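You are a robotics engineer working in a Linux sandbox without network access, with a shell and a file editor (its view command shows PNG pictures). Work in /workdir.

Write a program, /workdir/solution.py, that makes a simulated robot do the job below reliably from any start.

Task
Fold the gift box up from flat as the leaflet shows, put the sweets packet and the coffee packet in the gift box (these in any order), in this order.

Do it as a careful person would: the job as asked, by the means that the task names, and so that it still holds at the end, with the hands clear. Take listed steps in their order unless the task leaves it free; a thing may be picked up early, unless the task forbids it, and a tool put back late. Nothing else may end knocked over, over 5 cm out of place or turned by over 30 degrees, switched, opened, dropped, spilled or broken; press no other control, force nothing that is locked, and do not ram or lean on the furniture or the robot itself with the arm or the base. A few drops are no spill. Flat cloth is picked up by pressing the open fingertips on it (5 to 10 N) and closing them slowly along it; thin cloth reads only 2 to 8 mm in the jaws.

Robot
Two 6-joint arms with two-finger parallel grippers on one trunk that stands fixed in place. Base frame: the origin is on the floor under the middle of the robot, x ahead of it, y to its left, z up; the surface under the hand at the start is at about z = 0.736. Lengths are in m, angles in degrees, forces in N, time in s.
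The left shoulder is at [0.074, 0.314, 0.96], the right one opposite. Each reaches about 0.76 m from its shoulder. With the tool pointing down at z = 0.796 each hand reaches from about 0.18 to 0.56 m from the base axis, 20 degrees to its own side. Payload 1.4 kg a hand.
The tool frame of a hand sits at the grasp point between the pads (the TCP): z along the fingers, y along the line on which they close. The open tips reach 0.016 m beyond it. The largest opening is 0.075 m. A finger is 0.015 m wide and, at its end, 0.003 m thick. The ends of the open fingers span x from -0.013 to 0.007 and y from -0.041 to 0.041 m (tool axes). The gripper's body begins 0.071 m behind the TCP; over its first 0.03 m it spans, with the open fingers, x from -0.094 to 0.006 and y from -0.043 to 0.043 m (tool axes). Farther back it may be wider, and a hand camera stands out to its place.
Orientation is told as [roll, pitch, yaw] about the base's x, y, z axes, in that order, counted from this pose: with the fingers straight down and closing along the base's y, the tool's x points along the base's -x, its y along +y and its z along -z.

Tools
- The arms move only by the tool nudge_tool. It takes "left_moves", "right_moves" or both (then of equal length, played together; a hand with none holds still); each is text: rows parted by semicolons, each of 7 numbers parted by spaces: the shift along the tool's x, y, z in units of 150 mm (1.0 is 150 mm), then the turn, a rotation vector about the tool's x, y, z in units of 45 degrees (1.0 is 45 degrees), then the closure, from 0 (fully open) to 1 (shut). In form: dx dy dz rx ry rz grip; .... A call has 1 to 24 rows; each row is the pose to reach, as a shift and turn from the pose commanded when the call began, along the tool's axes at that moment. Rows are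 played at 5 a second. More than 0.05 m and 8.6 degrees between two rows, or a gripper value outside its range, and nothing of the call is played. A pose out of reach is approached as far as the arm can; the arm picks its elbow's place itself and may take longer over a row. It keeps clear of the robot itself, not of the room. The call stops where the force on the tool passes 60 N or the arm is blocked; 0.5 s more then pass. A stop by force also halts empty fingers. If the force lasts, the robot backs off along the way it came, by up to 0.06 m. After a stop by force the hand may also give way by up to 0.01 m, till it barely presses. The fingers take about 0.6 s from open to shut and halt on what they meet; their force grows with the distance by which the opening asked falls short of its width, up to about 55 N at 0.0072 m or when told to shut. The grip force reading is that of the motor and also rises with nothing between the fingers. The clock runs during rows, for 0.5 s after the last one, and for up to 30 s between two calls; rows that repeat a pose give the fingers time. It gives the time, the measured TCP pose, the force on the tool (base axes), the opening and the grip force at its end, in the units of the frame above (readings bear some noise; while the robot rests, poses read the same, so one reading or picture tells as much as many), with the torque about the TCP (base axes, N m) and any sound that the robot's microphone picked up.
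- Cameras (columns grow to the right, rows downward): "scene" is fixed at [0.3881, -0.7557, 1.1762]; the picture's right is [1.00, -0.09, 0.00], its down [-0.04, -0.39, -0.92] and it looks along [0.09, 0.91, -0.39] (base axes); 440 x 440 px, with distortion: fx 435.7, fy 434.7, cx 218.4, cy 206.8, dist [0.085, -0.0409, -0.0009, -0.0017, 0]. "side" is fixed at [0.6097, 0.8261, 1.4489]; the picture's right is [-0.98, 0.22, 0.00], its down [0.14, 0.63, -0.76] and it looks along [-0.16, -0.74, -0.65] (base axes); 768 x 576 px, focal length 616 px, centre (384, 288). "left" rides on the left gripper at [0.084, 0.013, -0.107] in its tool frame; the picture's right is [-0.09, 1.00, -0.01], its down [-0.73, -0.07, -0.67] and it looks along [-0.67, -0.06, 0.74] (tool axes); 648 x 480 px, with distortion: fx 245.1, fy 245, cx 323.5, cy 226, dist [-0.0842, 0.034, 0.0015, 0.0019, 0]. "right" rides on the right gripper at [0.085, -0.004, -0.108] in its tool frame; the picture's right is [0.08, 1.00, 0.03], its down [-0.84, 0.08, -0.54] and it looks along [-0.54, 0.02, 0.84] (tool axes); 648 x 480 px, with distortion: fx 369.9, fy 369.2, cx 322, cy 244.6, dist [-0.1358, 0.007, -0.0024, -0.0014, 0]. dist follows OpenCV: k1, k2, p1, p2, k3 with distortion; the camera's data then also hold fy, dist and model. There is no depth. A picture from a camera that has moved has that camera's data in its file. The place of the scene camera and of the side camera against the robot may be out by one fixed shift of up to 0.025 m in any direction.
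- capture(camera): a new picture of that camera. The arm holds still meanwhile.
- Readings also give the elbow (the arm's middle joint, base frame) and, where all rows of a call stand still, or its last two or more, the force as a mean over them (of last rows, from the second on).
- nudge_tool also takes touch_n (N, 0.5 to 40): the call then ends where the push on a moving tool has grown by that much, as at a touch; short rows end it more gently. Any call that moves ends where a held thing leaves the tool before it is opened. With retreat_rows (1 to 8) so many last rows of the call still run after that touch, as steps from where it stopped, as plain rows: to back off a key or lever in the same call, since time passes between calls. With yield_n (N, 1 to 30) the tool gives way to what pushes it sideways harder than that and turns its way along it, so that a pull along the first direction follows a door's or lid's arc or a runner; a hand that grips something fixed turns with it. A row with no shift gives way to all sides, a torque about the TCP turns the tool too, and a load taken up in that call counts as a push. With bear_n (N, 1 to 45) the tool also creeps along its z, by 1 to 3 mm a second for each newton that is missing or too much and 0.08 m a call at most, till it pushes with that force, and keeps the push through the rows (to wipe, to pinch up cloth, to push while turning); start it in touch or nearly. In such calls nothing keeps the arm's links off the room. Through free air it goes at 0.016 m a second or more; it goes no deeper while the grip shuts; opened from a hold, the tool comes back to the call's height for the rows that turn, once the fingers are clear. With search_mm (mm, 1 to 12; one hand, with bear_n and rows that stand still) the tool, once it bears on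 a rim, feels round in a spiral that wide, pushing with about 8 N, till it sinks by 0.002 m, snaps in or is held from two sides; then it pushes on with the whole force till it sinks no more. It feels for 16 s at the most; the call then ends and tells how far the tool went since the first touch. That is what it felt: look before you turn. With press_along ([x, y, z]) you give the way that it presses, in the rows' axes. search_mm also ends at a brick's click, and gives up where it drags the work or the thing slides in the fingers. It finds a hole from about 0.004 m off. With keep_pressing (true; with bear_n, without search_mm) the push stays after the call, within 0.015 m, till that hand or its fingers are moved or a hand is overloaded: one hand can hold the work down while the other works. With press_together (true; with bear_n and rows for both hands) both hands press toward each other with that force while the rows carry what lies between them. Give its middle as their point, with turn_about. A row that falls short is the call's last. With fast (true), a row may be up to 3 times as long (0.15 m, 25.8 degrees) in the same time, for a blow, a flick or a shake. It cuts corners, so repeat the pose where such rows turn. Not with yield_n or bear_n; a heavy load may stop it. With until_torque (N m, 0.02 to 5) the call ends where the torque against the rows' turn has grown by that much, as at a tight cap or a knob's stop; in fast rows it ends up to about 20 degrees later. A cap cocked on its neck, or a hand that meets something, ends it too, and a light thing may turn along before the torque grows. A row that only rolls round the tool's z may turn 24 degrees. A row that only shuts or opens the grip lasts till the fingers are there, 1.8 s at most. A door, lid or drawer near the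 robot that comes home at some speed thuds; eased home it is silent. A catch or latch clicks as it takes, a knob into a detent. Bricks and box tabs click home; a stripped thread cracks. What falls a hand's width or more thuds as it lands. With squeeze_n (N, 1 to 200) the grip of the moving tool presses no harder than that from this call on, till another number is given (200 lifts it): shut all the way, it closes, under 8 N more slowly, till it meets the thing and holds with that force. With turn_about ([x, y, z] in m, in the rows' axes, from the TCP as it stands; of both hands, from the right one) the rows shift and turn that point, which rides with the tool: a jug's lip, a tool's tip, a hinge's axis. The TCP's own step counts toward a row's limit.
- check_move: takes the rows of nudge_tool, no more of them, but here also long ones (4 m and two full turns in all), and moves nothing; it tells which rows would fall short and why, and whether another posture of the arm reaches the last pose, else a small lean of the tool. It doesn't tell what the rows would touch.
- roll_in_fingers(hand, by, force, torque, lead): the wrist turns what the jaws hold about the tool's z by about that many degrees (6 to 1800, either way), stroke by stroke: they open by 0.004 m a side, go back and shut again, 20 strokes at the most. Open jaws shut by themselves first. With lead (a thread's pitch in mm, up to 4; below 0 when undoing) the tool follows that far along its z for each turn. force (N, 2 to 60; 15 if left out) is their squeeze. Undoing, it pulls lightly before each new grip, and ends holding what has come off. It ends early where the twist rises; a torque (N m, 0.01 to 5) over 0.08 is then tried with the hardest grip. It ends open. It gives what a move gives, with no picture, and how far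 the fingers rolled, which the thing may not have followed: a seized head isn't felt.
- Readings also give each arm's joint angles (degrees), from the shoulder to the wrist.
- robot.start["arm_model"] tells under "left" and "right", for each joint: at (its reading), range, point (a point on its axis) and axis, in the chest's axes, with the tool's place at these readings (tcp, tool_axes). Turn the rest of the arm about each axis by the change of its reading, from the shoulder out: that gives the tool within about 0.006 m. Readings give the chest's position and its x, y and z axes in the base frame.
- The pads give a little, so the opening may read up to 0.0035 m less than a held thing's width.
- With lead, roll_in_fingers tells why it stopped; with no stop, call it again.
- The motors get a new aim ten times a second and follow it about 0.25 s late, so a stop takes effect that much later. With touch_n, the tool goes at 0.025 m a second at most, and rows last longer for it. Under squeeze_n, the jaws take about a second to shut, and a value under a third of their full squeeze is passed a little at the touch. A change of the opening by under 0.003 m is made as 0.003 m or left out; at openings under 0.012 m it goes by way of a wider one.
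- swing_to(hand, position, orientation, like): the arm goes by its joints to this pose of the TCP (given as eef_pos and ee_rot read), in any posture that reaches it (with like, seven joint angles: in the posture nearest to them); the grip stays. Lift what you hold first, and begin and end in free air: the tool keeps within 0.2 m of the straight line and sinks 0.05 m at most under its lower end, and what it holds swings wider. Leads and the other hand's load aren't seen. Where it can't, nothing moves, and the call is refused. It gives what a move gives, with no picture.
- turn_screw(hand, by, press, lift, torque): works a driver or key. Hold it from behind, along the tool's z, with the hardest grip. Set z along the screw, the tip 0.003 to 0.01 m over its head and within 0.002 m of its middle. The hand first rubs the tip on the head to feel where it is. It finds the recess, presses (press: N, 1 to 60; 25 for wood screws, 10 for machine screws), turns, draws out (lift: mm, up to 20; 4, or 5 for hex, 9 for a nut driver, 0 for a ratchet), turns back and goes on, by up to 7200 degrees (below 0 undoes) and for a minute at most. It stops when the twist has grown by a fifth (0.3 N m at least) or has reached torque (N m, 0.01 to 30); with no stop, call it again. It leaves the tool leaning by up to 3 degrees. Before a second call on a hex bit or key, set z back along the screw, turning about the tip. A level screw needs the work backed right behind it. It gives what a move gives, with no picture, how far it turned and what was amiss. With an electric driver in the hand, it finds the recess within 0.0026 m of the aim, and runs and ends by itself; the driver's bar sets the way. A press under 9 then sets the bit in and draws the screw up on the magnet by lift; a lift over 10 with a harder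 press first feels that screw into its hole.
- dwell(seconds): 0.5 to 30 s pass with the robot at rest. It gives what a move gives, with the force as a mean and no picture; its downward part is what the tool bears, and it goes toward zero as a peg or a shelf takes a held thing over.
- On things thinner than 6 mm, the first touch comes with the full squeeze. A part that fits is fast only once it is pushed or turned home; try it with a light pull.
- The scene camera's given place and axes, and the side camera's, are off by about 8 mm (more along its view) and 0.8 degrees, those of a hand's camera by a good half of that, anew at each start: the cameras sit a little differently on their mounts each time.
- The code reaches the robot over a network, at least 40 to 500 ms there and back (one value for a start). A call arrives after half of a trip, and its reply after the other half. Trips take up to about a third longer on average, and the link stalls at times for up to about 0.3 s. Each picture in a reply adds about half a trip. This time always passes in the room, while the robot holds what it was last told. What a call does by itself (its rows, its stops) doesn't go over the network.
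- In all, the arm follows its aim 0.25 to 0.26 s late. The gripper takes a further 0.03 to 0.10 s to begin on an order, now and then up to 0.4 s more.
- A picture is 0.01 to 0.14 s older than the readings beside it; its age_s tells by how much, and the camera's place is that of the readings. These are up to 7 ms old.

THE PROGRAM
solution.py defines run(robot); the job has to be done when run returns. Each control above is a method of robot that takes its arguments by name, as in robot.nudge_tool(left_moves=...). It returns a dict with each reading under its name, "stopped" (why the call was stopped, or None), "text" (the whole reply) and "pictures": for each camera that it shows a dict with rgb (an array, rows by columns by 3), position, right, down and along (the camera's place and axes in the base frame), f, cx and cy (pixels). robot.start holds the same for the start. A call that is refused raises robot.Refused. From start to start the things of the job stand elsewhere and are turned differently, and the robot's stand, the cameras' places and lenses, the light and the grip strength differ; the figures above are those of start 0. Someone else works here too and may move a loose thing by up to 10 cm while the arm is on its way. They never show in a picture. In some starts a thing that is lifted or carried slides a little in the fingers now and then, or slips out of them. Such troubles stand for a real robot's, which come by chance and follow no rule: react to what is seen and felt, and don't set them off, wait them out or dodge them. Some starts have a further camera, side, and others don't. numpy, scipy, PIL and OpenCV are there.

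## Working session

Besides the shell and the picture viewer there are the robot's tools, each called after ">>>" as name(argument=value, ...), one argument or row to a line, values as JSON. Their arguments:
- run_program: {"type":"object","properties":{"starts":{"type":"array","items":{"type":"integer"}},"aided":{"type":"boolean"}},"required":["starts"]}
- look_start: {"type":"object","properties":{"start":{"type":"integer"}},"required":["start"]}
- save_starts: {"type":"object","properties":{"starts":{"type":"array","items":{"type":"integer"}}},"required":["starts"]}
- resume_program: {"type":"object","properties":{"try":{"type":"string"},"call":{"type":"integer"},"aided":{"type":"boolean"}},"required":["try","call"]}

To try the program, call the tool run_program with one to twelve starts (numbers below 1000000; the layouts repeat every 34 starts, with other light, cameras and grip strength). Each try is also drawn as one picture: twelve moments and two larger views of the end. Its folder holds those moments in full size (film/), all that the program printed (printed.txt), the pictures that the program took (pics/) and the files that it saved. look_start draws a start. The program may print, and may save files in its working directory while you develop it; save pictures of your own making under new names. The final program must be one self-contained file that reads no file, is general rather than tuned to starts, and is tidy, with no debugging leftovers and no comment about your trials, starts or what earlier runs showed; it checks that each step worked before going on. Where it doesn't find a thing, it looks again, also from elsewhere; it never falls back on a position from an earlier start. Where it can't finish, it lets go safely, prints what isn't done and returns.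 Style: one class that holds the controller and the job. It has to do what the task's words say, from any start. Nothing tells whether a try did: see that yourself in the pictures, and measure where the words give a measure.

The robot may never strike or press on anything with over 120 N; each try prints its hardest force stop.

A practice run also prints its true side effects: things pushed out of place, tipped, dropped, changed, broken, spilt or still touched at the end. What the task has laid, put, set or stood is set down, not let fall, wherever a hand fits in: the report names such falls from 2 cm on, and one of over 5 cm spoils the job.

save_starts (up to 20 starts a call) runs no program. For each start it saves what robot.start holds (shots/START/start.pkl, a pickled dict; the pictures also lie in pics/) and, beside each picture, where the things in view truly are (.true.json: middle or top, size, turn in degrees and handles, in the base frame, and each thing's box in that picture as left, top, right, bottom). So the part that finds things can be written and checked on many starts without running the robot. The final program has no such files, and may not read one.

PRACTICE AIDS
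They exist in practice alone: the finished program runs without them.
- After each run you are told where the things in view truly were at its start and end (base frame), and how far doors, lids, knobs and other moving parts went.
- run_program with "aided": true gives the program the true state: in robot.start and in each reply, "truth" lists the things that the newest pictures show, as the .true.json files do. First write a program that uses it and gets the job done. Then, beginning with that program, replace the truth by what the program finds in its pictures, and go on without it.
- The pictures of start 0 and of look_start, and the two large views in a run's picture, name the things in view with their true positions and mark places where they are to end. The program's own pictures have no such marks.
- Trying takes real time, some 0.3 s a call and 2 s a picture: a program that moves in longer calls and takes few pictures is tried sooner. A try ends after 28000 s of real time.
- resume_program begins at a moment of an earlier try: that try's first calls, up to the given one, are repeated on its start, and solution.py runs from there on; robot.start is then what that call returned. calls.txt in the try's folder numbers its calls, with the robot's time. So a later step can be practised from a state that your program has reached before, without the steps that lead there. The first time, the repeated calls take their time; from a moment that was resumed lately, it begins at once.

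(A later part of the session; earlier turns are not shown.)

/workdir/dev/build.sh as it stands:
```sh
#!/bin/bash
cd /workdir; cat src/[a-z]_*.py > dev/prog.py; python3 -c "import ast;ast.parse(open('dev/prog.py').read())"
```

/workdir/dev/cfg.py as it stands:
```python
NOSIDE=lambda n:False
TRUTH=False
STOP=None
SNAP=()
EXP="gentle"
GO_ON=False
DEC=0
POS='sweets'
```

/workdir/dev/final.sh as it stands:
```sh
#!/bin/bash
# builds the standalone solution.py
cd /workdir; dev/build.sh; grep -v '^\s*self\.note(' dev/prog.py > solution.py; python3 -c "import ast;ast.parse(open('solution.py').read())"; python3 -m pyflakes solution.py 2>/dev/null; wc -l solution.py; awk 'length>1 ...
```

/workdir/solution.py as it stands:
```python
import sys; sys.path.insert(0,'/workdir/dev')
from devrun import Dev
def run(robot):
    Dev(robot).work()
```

>>> run_program(
  starts=[97,99],
  aided=true,
)

```text
start 97: the program ran to its end; ended at 695 s after 435 calls; force stops 0; side effects: none; picture: runs/119_start97/film.png
truly, at the start (base frame, m): gift box middle [0.439, -0.029, 0.739], turned -73.0 degrees; sweets packet middle [0.351, 0.266, 0.753], turned 11.0 degrees; gift box inside top [0.443, -0.028, 0.74], turned -73.0 degrees; coffee packet middle [0.348, -0.41, 0.755], turned -43.0 degrees; gift box right front ear middle [0.389, -0.186, 0.739], turned to 0.0 degrees (shut 90.0, open 0.0); gift box right outer wall middle [0.48, -0.16, 0.739], turned to 0.0 degrees (shut 90.0, open 0.0); gift box front wall middle [0.348, -0.058, 0.739], turned to 0.0 degrees (shut 90.0, open 0.0); gift box right wall top middle [0.49, -0.191, 0.739], turned to 0.0 degrees (shut 90.0, open 0.0); gift box right inner wall middle [0.499, -0.222, 0.739], turned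 to 0.0 degrees (shut 90.0, open 0.0); gift box left front ear middle [0.309, 0.071, 0.739], turned to 0.0 degrees (shut 90.0, open 0.0); gift box left wall top middle [0.388, 0.133, 0.739], turned to 0.0 degrees (shut 90.0, open 0.0); gift box left outer wall middle [0.398, 0.102, 0.739], turned to 0.0 degrees (shut 90.0, open 0.0); gift box left inner wall middle [0.379, 0.163, 0.739], turned to 0.0 degrees (shut 90.0, open 0.0); gift box right back ear middle [0.569, -0.129, 0.739], turned to 0.0 degrees (shut 90.0, open 0.0); gift box back wall middle [0.53, -0.001, 0.739], turned to 0.0 degrees (shut 90.0, open 0.0); gift box left back ear middle [0.489, 0.128, 0.739], turned to 0.0 degrees (shut 90.0, open 0.0)
truly, at the end (base frame, m): gift box middle [0.439, -0.029, 0.739], turned -73.0 degrees; sweets packet middle [0.341, 0.263, 0.753], turned 10.0 degrees; gift box inside top [0.443, -0.028, 0.74], turned -73.0 degrees; coffee packet middle [0.347, -0.408, 0.755], turned -45.0 degrees; gift box right front ear middle [0.389, -0.186, 0.739], turned to 0.0 degrees (shut 90.0, open 0.0); gift box left inner wall middle [0.379, 0.163, 0.739], turned to 0.0 degrees (shut 90.0, open 0.0); gift box right inner wall middle [0.499, -0.222, 0.739], turned to 0.0 degrees (shut 90.0, open 0.0); gift box right wall top middle [0.49, -0.191, 0.739], turned to 0.0 degrees (shut 90.0, open 0.0); gift box left wall top middle [0.388, 0.133, 0.739], turned to 0.0 degrees (shut 90.0, open 0.0); gift box right outer wall middle [0.48, -0.16, 0.739], turned to 0.0 degrees (shut 90.0, open 0.0); gift box left back ear middle [0.489, 0.128, 0.739], turned to 0.0 degrees (shut 90.0, open 0.0); gift box left outer wall middle [0.398, 0.102, 0.739], turned to 0.0 degrees (shut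 90.0, open 0.0); gift box left front ear middle [0.309, 0.071, 0.739], turned to 0.0 degrees (shut 90.0, open 0.0); leaflet middle [0.679, -0.265, 0.87], turned -109.0 degrees; gift box front wall middle [0.348, -0.058, 0.739], turned to 0.0 degrees (shut 90.0, open 0.0); gift box right back ear middle [0.569, -0.129, 0.739], turned to 0.0 degrees (shut 90.0, open 0.0)
truly, parts that move: gift box right front ear turns from 90 (shut) to 0 (open) degrees: 0 at the start, 0 to 0 on the way, 0 at the end; gift box right outer wall turns from 90 (shut) to 0 (open) degrees: 0 at the start, 0 to 0 on the way, 0 at the end; gift box front wall turns from 90 (shut) to 0 (open) degrees: 0 at the start, 0 to 0 on the way, 0 at the end; gift box right wall top turns from 90 (shut) to 0 (open) degrees: 0 at the start, 0 to 0 on the way, 0 at the end; gift box right inner wall turns from 90 (shut) to 0 (open) degrees: 0 at the start, 0 to 0 on the way, 0 at the end; gift box left front ear turns from 90 (shut) to 0 (open) degrees: 0 at the start, 0 to 0 on the way, 0 at the end; gift box left wall top turns from 90 (shut) to 0 (open) degrees: 0 at the start, 0 to 0 on the way, 0 at the end; gift box left outer wall turns from 90 (shut) to 0 (open) degrees: 0 at the start, 0 to 0 on the way, 0 at the end

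start 99: the simulator could not run this start; take another
```

```bash
cd /workdir; for r in $(ls -d runs/* | tail -2); do echo $r; grep -E "LIFT|STRIDES|!!" $r/log.txt | cut -c1-170; done
```

```text
runs/118_start97
runs/119_start97
STRIDES 46 50.4@1.9 55.2 51.2 55.2 52.3 52.5 49.8@3.1 W [0.046, 0.051]
LIFT sweets 1.2@3.1 z79 t1 g2.7
STRIDES 38 51.4 55.4 52.5 50.0@2.8 55.0 52.1 49.8@3.8 W [0.046, 0.051]
LIFT sweets 1.2@3.8 z77 t1 g3.8
STRIDES 43 52.7 50.2@1.4 55.0 51.0 55.0 52.1 49.8@3.6 W [0.046, 0.051]
LIFT sweets 1.2@3.6 z78 t1 g3.8
STRIDES 55 46.6 51.9 48.7 46.0@2.6 50.8 47.9 45.6@3.2 W [0.046, 0.051]
LIFT coffee 0.4@3.2 z78 t0 g3.8
STRIDES 63 48.7 46.0@1.5 50.8 46.8 50.8 47.9 45.6@3.1 W [0.046, 0.051]
LIFT coffee 0.4@3.1 z78 t1 g2.6
STRIDES 59 47.3 51.2 48.3 45.8@1.9 50.6 47.7 45.4@4.1 W [0.046, 0.051]
LIFT coffee 0.6@4.1 z78 t1 g3.8
```

```bash
cd /workdir; sed -i 's/EXP="gentle"/EXP=None/' dev/cfg.py; dev/final.sh; cp solution.py tmp/fallback_120.py
```

```text
1553 solution.py
```

>>> run_program(
  starts=[137,138,139,142,144,146,147,148,149,150,151,152],
)

```text
start 137: the program ran to its end; ended at 985 s after 578 calls; force stops 0; side effects: none; picture: runs/120_start137/film.png
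truly, at the start (base frame, m): gift box middle [0.428, 0.153, 0.742], turned -74.0 degrees; sweets packet middle [0.223, 0.39, 0.757], turned -158.0 degrees; gift box inside top [0.431, 0.155, 0.744], turned -74.0 degrees; coffee packet middle [0.407, -0.134, 0.759], turned -11.0 degrees; gift box right front ear middle [0.375, -0.002, 0.742], turned to 0.0 degrees (shut 90.0, open 0.0); gift box left inner wall middle [0.371, 0.347, 0.742], turned to 0.0 degrees (shut 90.0, open 0.0); gift box left wall top middle [0.38, 0.316, 0.742], turned to 0.0 degrees (shut 90.0, open 0.0); gift box left outer wall middle [0.389, 0.285, 0.742], turned to 0.0 degrees (shut 90.0, open 0.0); gift box left front ear middle [0.299, 0.256, 0.742], turned to 0.0 degrees (shut 90.0, open 0.0); gift box front wall middle [0.336, 0.127, 0.742], turned to 0.0 degrees (shut 90.0, open 0.0); gift box right outer wall middle [0.466, 0.021, 0.742], turned to 0.0 degrees (shut 90.0, open 0.0); gift box left back ear middle [0.48, 0.309, 0.742], turned to 0.0 degrees (shut 90.0, open 0.0); gift box right wall top middle [0.475, -0.01, 0.742], turned to 0.0 degrees (shut 90.0, open 0.0); gift box right inner wall middle [0.484, -0.04, 0.742], turned to 0.0 degrees (shut 90.0, open 0.0); gift box back wall middle [0.519, 0.18, 0.742], turned to 0.0 degrees (shut 90.0, open 0.0); gift box right back ear middle [0.556, 0.051, 0.742], turned to 0.0 degrees (shut 90.0, open 0.0)
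truly, at the end (base frame, m): gift box middle [0.398, -0.002, 0.742], turned -91.0 degrees; sweets packet middle [0.394, 0.045, 0.759], turned 179.0 degrees; gift box inside top [0.402, -0.002, 0.744], turned -91.0 degrees; coffee packet middle [0.398, -0.045, 0.762], turned 0.0 degrees; gift box right wall top middle [0.396, -0.107, 0.8], turned to 92.3 degrees (shut 90.0, open 0.0); gift box left wall top middle [0.4, 0.104, 0.8], turned to 91.4 degrees (shut 90.0, open 0.0); gift box right outer wall middle [0.396, -0.11, 0.771], turned to 89.5 degrees (shut 90.0, open 0.0); gift box left outer wall middle [0.4, 0.107, 0.771], turned to 89.5 degrees (shut 90.0, open 0.0); gift box right inner wall middle [0.396, -0.103, 0.771], turned to 87.0 degrees (shut 90.0, open 0.0); gift box left inner wall middle [0.4, 0.1, 0.771], turned to 87.9 degrees (shut 90.0, open 0.0); gift box right back ear middle [0.433, -0.107, 0.77], turned to 89.6 degrees (shut 90.0, open 0.0); gift box left front ear middle [0.363, 0.104, 0.77], turned to 89.6 degrees (shut 90.0, open 0.0); gift box left back ear middle [0.437, 0.103, 0.77], turned to 89.6 degrees (shut 90.0, open 0.0); gift box back wall middle [0.465, -0.003, 0.771], turned to 89.3 degrees (shut 90.0, open 0.0); gift box front wall middle [0.331, 0.0, 0.771], turned to 89.5 degrees (shut 90.0, open 0.0); leaflet middle [0.747, 0.279, 0.873], turned -82.0 degrees
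truly, parts that move: gift box right front ear turns from 90 (shut) to 0 (open) degrees: 0 at the start, -18 to 147.9 on the way, 89.6 at the end; gift box left inner wall turns from 90 (shut) to 0 (open) degrees: 0 at the start, 0 to 105.9 on the way, 87.9 at the end; gift box left wall top turns from 90 (shut) to 0 (open) degrees: 0 at the start, 0 to 99.7 on the way, 91.4 at the end; gift box left outer wall turns from 90 (shut) to 0 (open) degrees: 0 at the start, 0 to 90.4 on the way, 89.5 at the end; gift box left front ear turns from 90 (shut) to 0 (open) degrees: 0 at the start, -18 to 150.2 on the way, 89.6 at the end; gift box front wall turns from 90 (shut) to 0 (open) degrees: 0 at the start, 0 to 145.4 on the way, 89.5 at the end; gift box right outer wall turns from 90 (shut) to 0 (open) degrees: 0 at the start, 0 to 90.4 on the way, 89.5 at the end; gift box left back ear turns from 90 (shut) to 0 (open) degrees: 0 at the start, 0 to 164.2 on the way, 89.6 at the end
The box is folded and both packets are in it.

start 138: the program ran to its end; ended at 1021 s after 624 calls; force stops 0; side effects: none; picture: runs/120_start138/film.png
truly, at the start (base frame, m): gift box middle [0.471, -0.083, 0.737], turned -72.0 degrees; sweets packet middle [0.425, 0.223, 0.752], turned 111.0 degrees; gift box inside top [0.475, -0.081, 0.739], turned -72.0 degrees; coffee packet middle [0.516, -0.419, 0.752], turned -49.0 degrees; gift box left inner wall middle [0.41, 0.11, 0.737], turned to 0.0 degrees (shut 90.0, open 0.0); gift box right front ear middle [0.422, -0.239, 0.737], turned to 0.0 degrees (shut 90.0, open 0.0)
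truly, at the end (base frame, m): gift box middle [0.413, -0.007, 0.737], turned -90.0 degrees; sweets packet middle [0.412, 0.038, 0.755], turned 179.0 degrees; gift box inside top [0.417, -0.007, 0.739], turned -90.0 degrees; coffee packet middle [0.41, -0.052, 0.755], turned 0.0 degrees; gift box left wall top middle [0.414, 0.098, 0.795], turned to 88.0 degrees (shut 90.0, open 0.0); gift box right wall top middle [0.413, -0.112, 0.795], turned to 93.1 degrees (shut 90.0, open 0.0); gift box left outer wall middle [0.414, 0.101, 0.766], turned to 89.5 degrees (shut 90.0, open 0.0); gift box right outer wall middle [0.413, -0.116, 0.766], turned to 89.5 degrees (shut 90.0, open 0.0); gift box left inner wall middle [0.414, 0.094, 0.767], turned to 91.3 degrees (shut 90.0, open 0.0); gift box right inner wall middle [0.413, -0.109, 0.766], turned to 86.2 degrees (shut 90.0, open 0.0); gift box right front ear middle [0.376, -0.112, 0.765], turned to 89.6 degrees (shut 90.0, open 0.0); gift box left back ear middle [0.451, 0.098, 0.765], turned to 89.6 degrees (shut 90.0, open 0.0); gift box left front ear middle [0.377, 0.098, 0.765], turned to 89.6 degrees (shut 90.0, open 0.0); gift box right back ear middle [0.45, -0.112, 0.765], turned to 89.6 degrees (shut 90.0, open 0.0); gift box front wall middle [0.347, -0.007, 0.766], turned to 89.4 degrees (shut 90.0, open 0.0); gift box back wall middle [0.48, -0.007, 0.766], turned to 89.2 degrees (shut 90.0, open 0.0)
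truly, parts that move: gift box left inner wall turns from 90 (shut) to 0 (open) degrees: 0 at the start, 0 to 110.9 on the way, 91.3 at the end; gift box right front ear turns from 90 (shut) to 0 (open) degrees: 0 at the start, -54.1 to 149.7 on the way, 89.6 at the end; gift box left wall top turns from 90 (shut) to 0 (open) degrees: 0 at the start, 0 to 98.3 on the way, 88 at the end; gift box left outer wall turns from 90 (shut) to 0 (open) degrees: 0 at the start, 0 to 90.2 on the way, 89.5 at the end; gift box left front ear turns from 90 (shut) to 0 (open) degrees: 0 at the start, -54.1 to 142.4 on the way, 89.6 at the end; gift box front wall turns from 90 (shut) to 0 (open) degrees: 0 at the start, -0.1 to 155.4 on the way, 89.4 at the end; gift box left back ear turns from 90 (shut) to 0 (open) degrees: 0 at the start, 0 to 157 on the way, 89.6 at the end; gift box right outer wall turns from 90 (shut) to 0 (open) degrees: 0 at the start, 0 to 90.4 on the way, 89.5 at the end
The box is folded and both packets are in it.

start 139: the program ran to its end; ended at 922 s after 666 calls; force stops 0; side effects: none; picture: runs/120_start139/film.png
truly, at the start (base frame, m): gift box middle [0.464, 0.124, 0.74], turned -50.0 degrees; sweets packet middle [0.427, 0.441, 0.753], turned 149.0 degrees; gift box inside top [0.467, 0.127, 0.741], turned -50.0 degrees; coffee packet middle [0.51, -0.266, 0.756], turned 34.0 degrees; gift box left wall top middle [0.354, 0.254, 0.74], turned to 0.0 degrees (shut 90.0, open 0.0); gift box left outer wall middle [0.375, 0.229, 0.74], turned to 0.0 degrees (shut 90.0, open 0.0); gift box left inner wall middle [0.334, 0.278, 0.74], turned to 0.0 degrees (shut 90.0, open 0.0); gift box left front ear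 middle [0.305, 0.166, 0.74], turned to 0.0 degrees (shut 90.0, open 0.0); gift box left back ear middle [0.449, 0.288, 0.74], turned to 0.0 degrees (shut 90.0, open 0.0); gift box front wall middle [0.39, 0.062, 0.74], turned to 0.0 degrees (shut 90.0, open 0.0); gift box back wall middle [0.537, 0.186, 0.74], turned to 0.0 degrees (shut 90.0, open 0.0); gift box right outer wall middle [0.552, 0.019, 0.74], turned to 0.0 degrees (shut 90.0, open 0.0); gift box right front ear middle [0.478, -0.04, 0.74], turned to 0.0 degrees (shut 90.0, open 0.0); gift box right back ear middle [0.623, 0.082, 0.74], turned to 0.0 degrees (shut 90.0, open 0.0); gift box right wall top middle [0.573, -0.006, 0.74], turned to 0.0 degrees (shut 90.0, open 0.0); gift box right inner wall middle [0.594, -0.03, 0.74], turned to 0.0 degrees (shut 90.0, open 0.0)
truly, at the end (base frame, m): gift box middle [0.391, -0.003, 0.74], turned -90.0 degrees; sweets packet middle [0.387, 0.044, 0.756], turned -179.0 degrees; gift box inside top [0.395, -0.003, 0.741], turned -90.0 degrees; coffee packet middle [0.387, -0.049, 0.759], turned 0.0 degrees; gift box right wall top middle [0.391, -0.108, 0.798], turned to 82.8 degrees (shut 90.0, open 0.0); gift box left wall top middle [0.391, 0.102, 0.798], turned to 85.5 degrees (shut 90.0, open 0.0); gift box left outer wall middle [0.391, 0.105, 0.769], turned to 89.5 degrees (shut 90.0, open 0.0); gift box right outer wall middle [0.391, -0.112, 0.769], turned to 89.6 degrees (shut 90.0, open 0.0); gift box right inner wall middle [0.391, -0.105, 0.77], turned to 96.5 degrees (shut 90.0, open 0.0); gift box left inner wall middle [0.391, 0.098, 0.77], turned to 93.8 degrees (shut 90.0, open 0.0); gift box right front ear middle [0.354, -0.108,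 0.768], turned to 89.6 degrees (shut 90.0, open 0.0); gift box left front ear middle [0.354, 0.102, 0.768], turned to 89.6 degrees (shut 90.0, open 0.0); gift box left back ear middle [0.428, 0.102, 0.768], turned to 89.6 degrees (shut 90.0, open 0.0); gift box right back ear middle [0.428, -0.108, 0.768], turned to 89.6 degrees (shut 90.0, open 0.0); gift box front wall middle [0.324, -0.003, 0.769], turned to 89.4 degrees (shut 90.0, open 0.0); gift box back wall middle [0.458, -0.003, 0.769], turned to 89.4 degrees (shut 90.0, open 0.0)
truly, parts that move: gift box left wall top turns from 90 (shut) to 0 (open) degrees: 0 at the start, 0 to 98.2 on the way, 85.5 at the end; gift box left outer wall turns from 90 (shut) to 0 (open) degrees: 0 at the start, -0.1 to 89.7 on the way, 89.5 at the end; gift box left inner wall turns from 90 (shut) to 0 (open) degrees: 0 at the start, 0 to 105.3 on the way, 93.8 at the end; gift box left front ear turns from 90 (shut) to 0 (open) degrees: 0 at the start, -29.6 to 143 on the way, 89.6 at the end; gift box left back ear turns from 90 (shut) to 0 (open) degrees: 0 at the start, 0 to 146.8 on the way, 89.6 at the end; gift box front wall turns from 90 (shut) to 0 (open) degrees: 0 at the start, 0 to 149 on the way, 89.4 at the end; gift box back wall turns from 90 (shut) to 0 (open) degrees: 0 at the start, 0 to 112.8 on the way, 89.4 at the end; gift box right outer wall turns from 90 (shut) to 0 (open) degrees: 0 at the start, 0 to 90.5 on the way, 89.6 at the end
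Setback with packing the packets: the coffee packet has slipped out
The box is folded and both packets are in it.

start 142: the program ran to its end; ended at 1621 s after 1070 calls; force stops 0; side effects: none; picture: runs/120_start142/film.png
truly, at the start (base frame, m): gift box middle [0.445, 0.06, 0.733], turned -61.0 degrees; sweets packet middle [0.553, 0.42, 0.747], turned 114.0 degrees; gift box inside top [0.449, 0.062, 0.735], turned -61.0 degrees; coffee packet middle [0.625, -0.343, 0.748], turned -43.0 degrees; gift box left wall top middle [0.362, 0.209, 0.733], turned to 0.0 degrees (shut 90.0, open 0.0); gift box left inner wall middle [0.347, 0.237, 0.733], turned to 0.0 degrees (shut 90.0, open 0.0); gift box left outer wall middle [0.378, 0.181, 0.733], turned to 0.0 degrees (shut 90.0, open 0.0); gift box left front ear middle [0.297, 0.132, 0.733], turned to 0.0 degrees (shut 90.0, open 0.0); gift box left back ear middle [0.462, 0.224, 0.733], turned to 0.0 degrees (shut 90.0, open 0.0); gift box front wall middle [0.362, 0.014, 0.733], turned to 0.0 degrees (shut 90.0, open 0.0); gift box back wall middle [0.529, 0.107, 0.733], turned to 0.0 degrees (shut 90.0, open 0.0); gift box right outer wall middle [0.512, -0.06, 0.733], turned to 0.0 degrees (shut 90.0, open 0.0); gift box right front ear middle [0.429, -0.103, 0.733], turned to 0.0 degrees (shut 90.0, open 0.0); gift box right back ear middle [0.593, -0.011, 0.733], turned to 0.0 degrees (shut 90.0, open 0.0); gift box right wall top middle [0.528, -0.088, 0.733], turned to 0.0 degrees (shut 90.0, open 0.0); leaflet middle [0.737, 0.145, 0.864], turned -78.0 degrees
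truly, at the end (base frame, m): gift box middle [0.399, -0.003, 0.733], turned -92.0 degrees; sweets packet middle [0.399, 0.046, 0.75], turned 179.0 degrees; gift box inside top [0.403, -0.003, 0.735], turned -92.0 degrees; coffee packet middle [0.404, -0.046, 0.751], turned -2.0 degrees; gift box right wall top middle [0.396, -0.108, 0.791], turned to 89.9 degrees (shut 90.0, open 0.0); gift box left wall top middle [0.402, 0.102, 0.791], turned to 89.6 degrees (shut 90.0, open 0.0); gift box right outer wall middle [0.395, -0.112, 0.762], turned to 89.5 degrees (shut 90.0, open 0.0); gift box left outer wall middle [0.402, 0.105, 0.762], turned to 89.5 degrees (shut 90.0, open 0.0); gift box right inner wall middle [0.396, -0.104, 0.763], turned to 89.4 degrees (shut 90.0, open 0.0); gift box left inner wall middle [0.402, 0.098, 0.763], turned to 89.6 degrees (shut 90.0, open 0.0); gift box right back ear middle [0.433, -0.109, 0.761], turned to 89.6 degrees (shut 90.0, open 0.0); gift box left front ear middle [0.365, 0.103, 0.761], turned to 89.6 degrees (shut 90.0, open 0.0); gift box right front ear middle [0.359, -0.107, 0.761], turned to 89.6 degrees (shut 90.0, open 0.0); gift box left back ear middle [0.439, 0.101, 0.761], turned to 89.6 degrees (shut 90.0, open 0.0); gift box back wall middle [0.466, -0.005, 0.762], turned to 89.3 degrees (shut 90.0, open 0.0); gift box front wall middle [0.332, -0.001, 0.762], turned to 89.4 degrees (shut 90.0, open 0.0)
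truly, parts that move: gift box left wall top turns from 90 (shut) to 0 (open) degrees: 0 at the start, 0 to 99.6 on the way, 89.6 at the end; gift box left inner wall turns from 90 (shut) to 0 (open) degrees: 0 at the start, 0 to 105.7 on the way, 89.6 at the end; gift box left outer wall turns from 90 (shut) to 0 (open) degrees: 0 at the start, 0 to 90.4 on the way, 89.5 at the end; gift box left front ear turns from 90 (shut) to 0 (open) degrees: 0 at the start, -7.3 to 142.9 on the way, 89.6 at the end; gift box left back ear turns from 90 (shut) to 0 (open) degrees: 0 at the start, 0 to 159.5 on the way, 89.6 at the end; gift box front wall turns from 90 (shut) to 0 (open) degrees: 0 at the start, 0 to 141.2 on the way, 89.4 at the end; gift box back wall turns from 90 (shut) to 0 (open) degrees: 0 at the start, -0.1 to 113.7 on the way, 89.3 at the end; gift box right outer wall turns from 90 (shut) to 0 (open) degrees: 0 at the start, 0 to 90.5 on the way, 89.5 at the end
Setback with putting the coffee aside: the coffee packet is not in the jaws
The box is folded and both packets are in it.

start 144: the program ran to its end; ended at 1036 s after 627 calls; force stops 0; side effects: none; picture: runs/120_start144/film.png
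truly, at the start (base frame, m): gift box middle [0.424, -0.102, 0.74], turned -98.0 degrees; sweets packet middle [0.518, 0.249, 0.753], turned 151.0 degrees; gift box inside top [0.428, -0.103, 0.741], turned -98.0 degrees; coffee packet middle [0.533, -0.456, 0.754], turned 104.0 degrees; gift box right front ear middle [0.311, -0.221, 0.74], turned to 0.0 degrees (shut 90.0, open 0.0); gift box right outer wall middle [0.404, -0.238, 0.74], turned to 0.0 degrees (shut 90.0, open 0.0); gift box right wall top middle [0.399, -0.27, 0.74], turned to 0.0 degrees (shut 90.0, open 0.0); gift box right inner wall middle [0.395, -0.302, 0.74], turned to 0.0 degrees (shut 90.0, open 0.0); gift box front wall middle [0.33, -0.088, 0.74], turned to 0.0 degrees (shut 90.0, open 0.0); gift box right back ear middle [0.498, -0.249, 0.74], turned to 0.0 degrees (shut 90.0, open 0.0); gift box back wall middle [0.519, -0.116, 0.74], turned to 0.0 degrees (shut 90.0, open 0.0); gift box left front ear middle [0.351, 0.045, 0.74], turned to 0.0 degrees (shut 90.0, open 0.0); gift box left outer wall middle [0.445, 0.034, 0.74], turned to 0.0 degrees (shut 90.0, open 0.0); gift box left wall top middle [0.45, 0.066, 0.74], turned to 0.0 degrees (shut 90.0, open 0.0); gift box left back ear middle [0.538, 0.017, 0.74], turned to 0.0 degrees (shut 90.0, open 0.0); gift box left inner wall middle [0.454, 0.097, 0.74], turned to 0.0 degrees (shut 90.0, open 0.0)
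truly, at the end (base frame, m): gift box middle [0.394, -0.003, 0.74], turned -92.0 degrees; sweets packet middle [0.39, 0.044, 0.756], turned 178.0 degrees; gift box inside top [0.398, -0.003, 0.741], turned -92.0 degrees; coffee packet middle [0.392, -0.049, 0.757], turned 179.0 degrees; gift box right wall top middle [0.391, -0.108, 0.798], turned to 90.1 degrees (shut 90.0, open 0.0); gift box left wall top middle [0.397, 0.102, 0.798], turned to 91.8 degrees (shut 90.0, open 0.0); gift box right outer wall middle [0.391, -0.112, 0.769], turned to 89.5 degrees (shut 90.0, open 0.0); gift box right inner wall middle [0.391, -0.105, 0.769], turned to 89.2 degrees (shut 90.0, open 0.0); gift box left outer wall middle [0.397, 0.105, 0.769], turned to 89.5 degrees (shut 90.0, open 0.0); gift box right back ear middle [0.428, -0.109, 0.768], turned to 89.6 degrees (shut 90.0, open 0.0); gift box right front ear middle [0.354, -0.107, 0.768], turned to 89.6 degrees (shut 90.0, open 0.0); gift box left inner wall middle [0.397, 0.098, 0.769], turned to 87.4 degrees (shut 90.0, open 0.0); gift box left front ear middle [0.36, 0.103, 0.768], turned to 89.6 degrees (shut 90.0, open 0.0); gift box left back ear middle [0.434, 0.101, 0.768], turned to 89.6 degrees (shut 90.0, open 0.0); gift box back wall middle [0.461, -0.005, 0.769], turned to 89.2 degrees (shut 90.0, open 0.0); gift box front wall middle [0.327, -0.001, 0.769], turned to 89.5 degrees (shut 90.0, open 0.0)
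truly, parts that move: gift box right front ear turns from 90 (shut) to 0 (open) degrees: 0 at the start, -28.4 to 150 on the way, 89.6 at the end; gift box right outer wall turns from 90 (shut) to 0 (open) degrees: 0 at the start, 0 to 89.7 on the way, 89.5 at the end; gift box right wall top turns from 90 (shut) to 0 (open) degrees: 0 at the start, -0.1 to 98.6 on the way, 90.1 at the end; gift box right inner wall turns from 90 (shut) to 0 (open) degrees: 0 at the start, 0 to 106.2 on the way, 89.2 at the end; gift box front wall turns from 90 (shut) to 0 (open) degrees: 0 at the start, 0 to 149 on the way, 89.5 at the end; gift box right back ear turns from 90 (shut) to 0 (open) degrees: 0 at the start, 0 to 160.5 on the way, 89.6 at the end; gift box back wall turns from 90 (shut) to 0 (open) degrees: 0 at the start, 0 to 113.6 on the way, 89.2 at the end; gift box left front ear turns from 90 (shut) to 0 (open) degrees: 0 at the start, -28.4 to 152 on the way, 89.6 at the end
The box is folded and both packets are in it.

start 146: the program ran to its end; ended at 818 s after 520 calls; force stops 0; side effects: none; picture: runs/120_start146/film.png
truly, at the start (base frame, m): gift box middle [0.431, -0.025, 0.747], turned -32.0 degrees; sweets packet middle [0.373, 0.372, 0.761], turned 62.0 degrees; gift box inside top [0.433, -0.021, 0.749], turned -32.0 degrees; coffee packet middle [0.383, -0.257, 0.762], turned 35.0 degrees; gift box front wall middle [0.38, -0.105, 0.747], turned to 0.0 degrees (shut 90.0, open 0.0); gift box left back ear middle [0.368, 0.127, 0.747], turned to 0.0 degrees (shut 90.0, open 0.0); gift box left front ear middle [0.267, -0.032, 0.747], turned to 0.0 degrees (shut 90.0, open 0.0); gift box left inner wall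 middle [0.261, 0.084, 0.747], turned to 0.0 degrees (shut 90.0, open 0.0); gift box left wall top middle [0.288, 0.067, 0.747], turned to 0.0 degrees (shut 90.0, open 0.0); gift box left outer wall middle [0.315, 0.049, 0.747], turned to 0.0 degrees (shut 90.0, open 0.0); gift box right front ear middle [0.494, -0.176, 0.747], turned to 0.0 degrees (shut 90.0, open 0.0); gift box back wall middle [0.483, 0.056, 0.747], turned to 0.0 degrees (shut 90.0, open 0.0); gift box right outer wall middle [0.547, -0.098, 0.747], turned to 0.0 degrees (shut 90.0, open 0.0); gift box right wall top middle [0.575, -0.116, 0.747], turned to 0.0 degrees (shut 90.0, open 0.0); gift box right inner wall middle [0.601, -0.133, 0.747], turned to 0.0 degrees (shut 90.0, open 0.0); gift box right back ear middle [0.596, -0.017, 0.747], turned to 0.0 degrees (shut 90.0, open 0.0)
truly, at the end (base frame, m): gift box middle [0.394, -0.001, 0.747], turned -89.0 degrees; sweets packet middle [0.389, 0.045, 0.764], turned 1.0 degrees; gift box inside top [0.398, -0.001, 0.749], turned -89.0 degrees; coffee packet middle [0.393, -0.047, 0.765], turned 0.0 degrees; gift box left wall top middle [0.392, 0.104, 0.805], turned to 87.5 degrees (shut 90.0, open 0.0); gift box right wall top middle [0.396, -0.107, 0.805], turned to 86.2 degrees (shut 90.0, open 0.0); gift box left outer wall middle [0.392, 0.107, 0.776], turned to 89.5 degrees (shut 90.0, open 0.0); gift box right outer wall middle [0.396, -0.11, 0.776], turned to 89.5 degrees (shut 90.0, open 0.0); gift box left inner wall middle [0.392, 0.1, 0.777], turned to 91.8 degrees (shut 90.0, open 0.0); gift box right inner wall middle [0.396, -0.103, 0.777], turned to 93.1 degrees (shut 90.0, open 0.0); gift box left back ear middle [0.429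, 0.104, 0.775], turned to 89.6 degrees (shut 90.0, open 0.0); gift box right front ear middle [0.359, -0.107, 0.775], turned to 89.6 degrees (shut 90.0, open 0.0); gift box right back ear middle [0.434, -0.106, 0.775], turned to 89.6 degrees (shut 90.0, open 0.0); gift box left front ear middle [0.355, 0.103, 0.775], turned to 89.6 degrees (shut 90.0, open 0.0); gift box back wall middle [0.461, 0.0, 0.776], turned to 89.2 degrees (shut 90.0, open 0.0); gift box front wall middle [0.328, -0.003, 0.776], turned to 89.4 degrees (shut 90.0, open 0.0)
truly, parts that move: gift box front wall turns from 90 (shut) to 0 (open) degrees: 0 at the start, 0 to 144.6 on the way, 89.4 at the end; gift box left back ear turns from 90 (shut) to 0 (open) degrees: 0 at the start, 0 to 161.3 on the way, 89.6 at the end; gift box left front ear turns from 90 (shut) to 0 (open) degrees: 0 at the start, -17 to 143.4 on the way, 89.6 at the end; gift box left inner wall turns from 90 (shut) to 0 (open) degrees: 0 at the start, 0 to 104.9 on the way, 91.8 at the end; gift box left wall top turns from 90 (shut) to 0 (open) degrees: 0 at the start, 0 to 98.3 on the way, 87.5 at the end; gift box left outer wall turns from 90 (shut) to 0 (open) degrees: 0 at the start, 0 to 89.7 on the way, 89.5 at the end; gift box right front ear turns from 90 (shut) to 0 (open) degrees: 0 at the start, -17 to 144.1 on the way, 89.6 at the end; gift box back wall turns from 90 (shut) to 0 (open) degrees: 0 at the start, 0 to 112.7 on the way, 89.2 at the end
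The box is folded and both packets are in it.

start 147: the program ran to its end; ended at 798 s after 501 calls; force stops 0; side effects: none; picture: runs/120_start147/film.png
truly, at the start (base frame, m): gift box middle [0.369, -0.134, 0.736], turned 64.0 degrees; sweets packet middle [0.308, 0.24, 0.75], turned -121.0 degrees; gift box inside top [0.365, -0.132, 0.737], turned 64.0 degrees; coffee packet middle [0.34, -0.505, 0.752], turned 122.0 degrees; gift box left inner wall middle [0.279, -0.315, 0.736], turned to 0.0 degrees (shut 90.0, open 0.0); gift box left wall top middle [0.293, -0.286, 0.736], turned to 0.0 degrees (shut 90.0, open 0.0); gift box left outer wall middle [0.307, -0.257, 0.736], turned to 0.0 degrees (shut 90.0, open 0.0); gift box left front ear middle [0.393, -0.297, 0.736], turned to 0.0 degrees (shut 90.0, open 0.0); gift box left back ear middle [0.224, -0.213, 0.736], turned to 0.0 degrees (shut 90.0, open 0.0); gift box front wall middle [0.454, -0.177, 0.736], turned to 0.0 degrees (shut 90.0, open 0.0); gift box back wall middle [0.283, -0.092, 0.736], turned to 0.0 degrees (shut 90.0, open 0.0); gift box right inner wall middle [0.458, 0.047, 0.736], turned to 0.0 degrees (shut 90.0, open 0.0); gift box right back ear middle [0.344, 0.028, 0.736], turned to 0.0 degrees (shut 90.0, open 0.0); gift box right outer wall middle [0.43, -0.011, 0.736], turned to 0.0 degrees (shut 90.0, open 0.0); gift box right front ear middle [0.513, -0.055, 0.736], turned to 0.0 degrees (shut 90.0, open 0.0); gift box right wall top middle [0.444, 0.018, 0.736], turned to 0.0 degrees (shut 90.0, open 0.0)
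truly, at the end (base frame, m): gift box middle [0.39, -0.003, 0.736], turned 90.0 degrees; sweets packet middle [0.389, 0.042, 0.753], turned 177.0 degrees; gift box inside top [0.386, -0.003, 0.737], turned 90.0 degrees; coffee packet middle [0.381, -0.051, 0.755], turned 180.0 degrees; gift box left wall top middle [0.389, -0.109, 0.794], turned to 92.6 degrees (shut 90.0, open 0.0); gift box right wall top middle [0.39, 0.102, 0.794], turned to 92.2 degrees (shut 90.0, open 0.0); gift box left outer wall middle [0.389, -0.112, 0.765], turned to 89.5 degrees (shut 90.0, open 0.0); gift box right outer wall middle [0.39, 0.105, 0.765], turned to 89.5 degrees (shut 90.0, open 0.0); gift box left inner wall middle [0.389, -0.105, 0.765], turned to 86.7 degrees (shut 90.0, open 0.0); gift box right inner wall middle [0.39, 0.098, 0.765], turned to 87.1 degrees (shut 90.0, open 0.0); gift box left back ear middle [0.352, -0.108, 0.764], turned to 89.6 degrees (shut 90.0, open 0.0); gift box left front ear middle [0.426, -0.109, 0.764], turned to 89.6 degrees (shut 90.0, open 0.0); gift box right back ear middle [0.353, 0.102, 0.764], turned to 89.6 degrees (shut 90.0, open 0.0); gift box right front ear middle [0.427, 0.102, 0.764], turned to 89.6 degrees (shut 90.0, open 0.0); gift box back wall middle [0.323, -0.003, 0.765], turned to 89.4 degrees (shut 90.0, open 0.0); gift box front wall middle [0.456, -0.004, 0.765], turned to 89.2 degrees (shut 90.0, open 0.0)
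truly, parts that move: gift box left inner wall turns from 90 (shut) to 0 (open) degrees: 0 at the start, 0 to 105.8 on the way, 86.7 at the end; gift box left wall top turns from 90 (shut) to 0 (open) degrees: 0 at the start, 0 to 95.9 on the way, 92.6 at the end; gift box left outer wall turns from 90 (shut) to 0 (open) degrees: 0 at the start, 0 to 90.1 on the way, 89.5 at the end; gift box left front ear turns from 90 (shut) to 0 (open) degrees: 0 at the start, 0 to 161.9 on the way, 89.6 at the end; gift box left back ear turns from 90 (shut) to 0 (open) degrees: 0 at the start, -25.8 to 144 on the way, 89.6 at the end; gift box front wall turns from 90 (shut) to 0 (open) degrees: 0 at the start, 0 to 113.1 on the way, 89.2 at the end; gift box back wall turns from 90 (shut) to 0 (open) degrees: 0 at the start, 0 to 147.5 on the way, 89.4 at the end; gift box right inner wall turns from 90 (shut) to 0 (open) degrees: 0 at the start, 0 to 107 on the way, 87.1 at the end
The box is folded and both packets are in it.

start 148: the program ran to its end; ended at 991 s after 571 calls; force stops 0; side effects: none; picture: runs/120_start148/film.png
truly, at the start (base frame, m): gift box middle [0.429, -0.135, 0.736], turned -115.0 degrees; sweets packet middle [0.39, 0.258, 0.748], turned -81.0 degrees; gift box inside top [0.432, -0.137, 0.737], turned -115.0 degrees; coffee packet middle [0.4, -0.447, 0.753], turned -7.0 degrees; gift box left front ear middle [0.401, 0.027, 0.736], turned to 0.0 degrees (shut 90.0, open 0.0); gift box front wall middle [0.342, -0.094, 0.736], turned to 0.0 degrees (shut 90.0, open 0.0); gift box left outer wall middle [0.488, -0.011, 0.736], turned to 0.0 degrees (shut 90.0, open 0.0); gift box left wall top middle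 [0.502, 0.018, 0.736], turned to 0.0 degrees (shut 90.0, open 0.0); gift box left inner wall middle [0.515, 0.047, 0.736], turned to 0.0 degrees (shut 90.0, open 0.0); gift box right front ear middle [0.286, -0.216, 0.736], turned to 0.0 degrees (shut 90.0, open 0.0); gift box right inner wall middle [0.342, -0.317, 0.736], turned to 0.0 degrees (shut 90.0, open 0.0); gift box right wall top middle [0.356, -0.288, 0.736], turned to 0.0 degrees (shut 90.0, open 0.0); gift box right outer wall middle [0.37, -0.259, 0.736], turned to 0.0 degrees (shut 90.0, open 0.0); gift box left back ear middle [0.572, -0.054, 0.736], turned to 0.0 degrees (shut 90.0, open 0.0); gift box back wall middle [0.515, -0.176, 0.736], turned to 0.0 degrees (shut 90.0, open 0.0); gift box right back ear middle [0.456, -0.297, 0.736], turned to 0.0 degrees (shut 90.0, open 0.0)
truly, at the end (base frame, m): gift box middle [0.388, -0.002, 0.736], turned -91.0 degrees; sweets packet middle [0.389, 0.043, 0.751], turned -1.0 degrees; gift box inside top [0.392, -0.002, 0.737], turned -91.0 degrees; coffee packet middle [0.383, -0.044, 0.756], turned -1.0 degrees; gift box right wall top middle [0.386, -0.107, 0.794], turned to 89.1 degrees (shut 90.0, open 0.0); gift box left wall top middle [0.39, 0.103, 0.794], turned to 89.2 degrees (shut 90.0, open 0.0); gift box right outer wall middle [0.386, -0.11, 0.765], turned to 89.5 degrees (shut 90.0, open 0.0); gift box right inner wall middle [0.386, -0.103, 0.766], turned to 90.2 degrees (shut 90.0, open 0.0); gift box left outer wall middle [0.39, 0.107, 0.765], turned to 89.5 degrees (shut 90.0, open 0.0); gift box right back ear middle [0.423, -0.108, 0.764], turned to 89.6 degrees (shut 90.0, open 0.0); gift box right front ear middle [0.349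, -0.106, 0.764], turned to 89.6 degrees (shut 90.0, open 0.0); gift box left inner wall middle [0.389, 0.1, 0.766], turned to 90.1 degrees (shut 90.0, open 0.0); gift box left back ear middle [0.427, 0.103, 0.764], turned to 89.6 degrees (shut 90.0, open 0.0); gift box left front ear middle [0.353, 0.104, 0.764], turned to 89.6 degrees (shut 90.0, open 0.0); gift box back wall middle [0.455, -0.003, 0.765], turned to 89.3 degrees (shut 90.0, open 0.0); gift box front wall middle [0.321, -0.001, 0.765], turned to 89.5 degrees (shut 90.0, open 0.0)
truly, parts that move: gift box left front ear turns from 90 (shut) to 0 (open) degrees: 0 at the start, -22.2 to 149.7 on the way, 89.6 at the end; gift box front wall turns from 90 (shut) to 0 (open) degrees: 0 at the start, 0 to 146.4 on the way, 89.5 at the end; gift box left outer wall turns from 90 (shut) to 0 (open) degrees: 0 at the start, 0 to 90.4 on the way, 89.5 at the end; gift box left wall top turns from 90 (shut) to 0 (open) degrees: 0 at the start, 0 to 98.6 on the way, 89.2 at the end; gift box left inner wall turns from 90 (shut) to 0 (open) degrees: 0 at the start, 0 to 106.5 on the way, 90.1 at the end; gift box right front ear turns from 90 (shut) to 0 (open) degrees: 0 at the start, -22.2 to 148.7 on the way, 89.6 at the end; gift box right inner wall turns from 90 (shut) to 0 (open) degrees: 0 at the start, 0 to 106.1 on the way, 90.2 at the end; gift box right wall top turns from 90 (shut) to 0 (open) degrees: 0 at the start, 0 to 98.3 on the way, 89.1 at the end
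The box is folded and both packets are in it.

start 149: the program ran to its end; ended at 852 s after 595 calls; force stops 0; side effects: none; picture: runs/120_start149/film.png
truly, at the start (base frame, m): gift box middle [0.413, 0.05, 0.75], turned -40.0 degrees; sweets packet middle [0.377, 0.351, 0.765], turned -178.0 degrees; gift box inside top [0.416, 0.053, 0.752], turned -40.0 degrees; coffee packet middle [0.428, -0.286, 0.767], turned 20.0 degrees; gift box front wall middle [0.351, -0.023, 0.75], turned to 0.0 degrees (shut 90.0, open 0.0); gift box right front ear middle [0.455, -0.109, 0.75], turned to 0.0 degrees (shut 90.0, open 0.0); gift box left front ear middle [0.25, 0.066, 0.75], turned to 0.0 degrees (shut 90.0, open 0.0); gift box right outer wall middle [0.518, -0.039, 0.75], turned to 0.0 degrees (shut 90.0, open 0.0); gift box right wall top middle [0.543, -0.06, 0.75], turned to 0.0 degrees (shut 90.0, open 0.0); gift box left outer wall middle [0.309, 0.139, 0.75], turned to 0.0 degrees (shut 90.0, open 0.0); gift box right inner wall middle [0.567, -0.081, 0.75], turned to 0.0 degrees (shut 90.0, open 0.0); gift box left wall top middle [0.284, 0.16, 0.75], turned to 0.0 degrees (shut 90.0, open 0.0); gift box back wall middle [0.475, 0.123, 0.75], turned to 0.0 degrees (shut 90.0, open 0.0); gift box left inner wall middle [0.26, 0.181, 0.75], turned to 0.0 degrees (shut 90.0, open 0.0); gift box left back ear middle [0.372, 0.209, 0.75], turned to 0.0 degrees (shut 90.0, open 0.0); gift box right back ear middle [0.577, 0.035, 0.75], turned to 0.0 degrees (shut 90.0, open 0.0)
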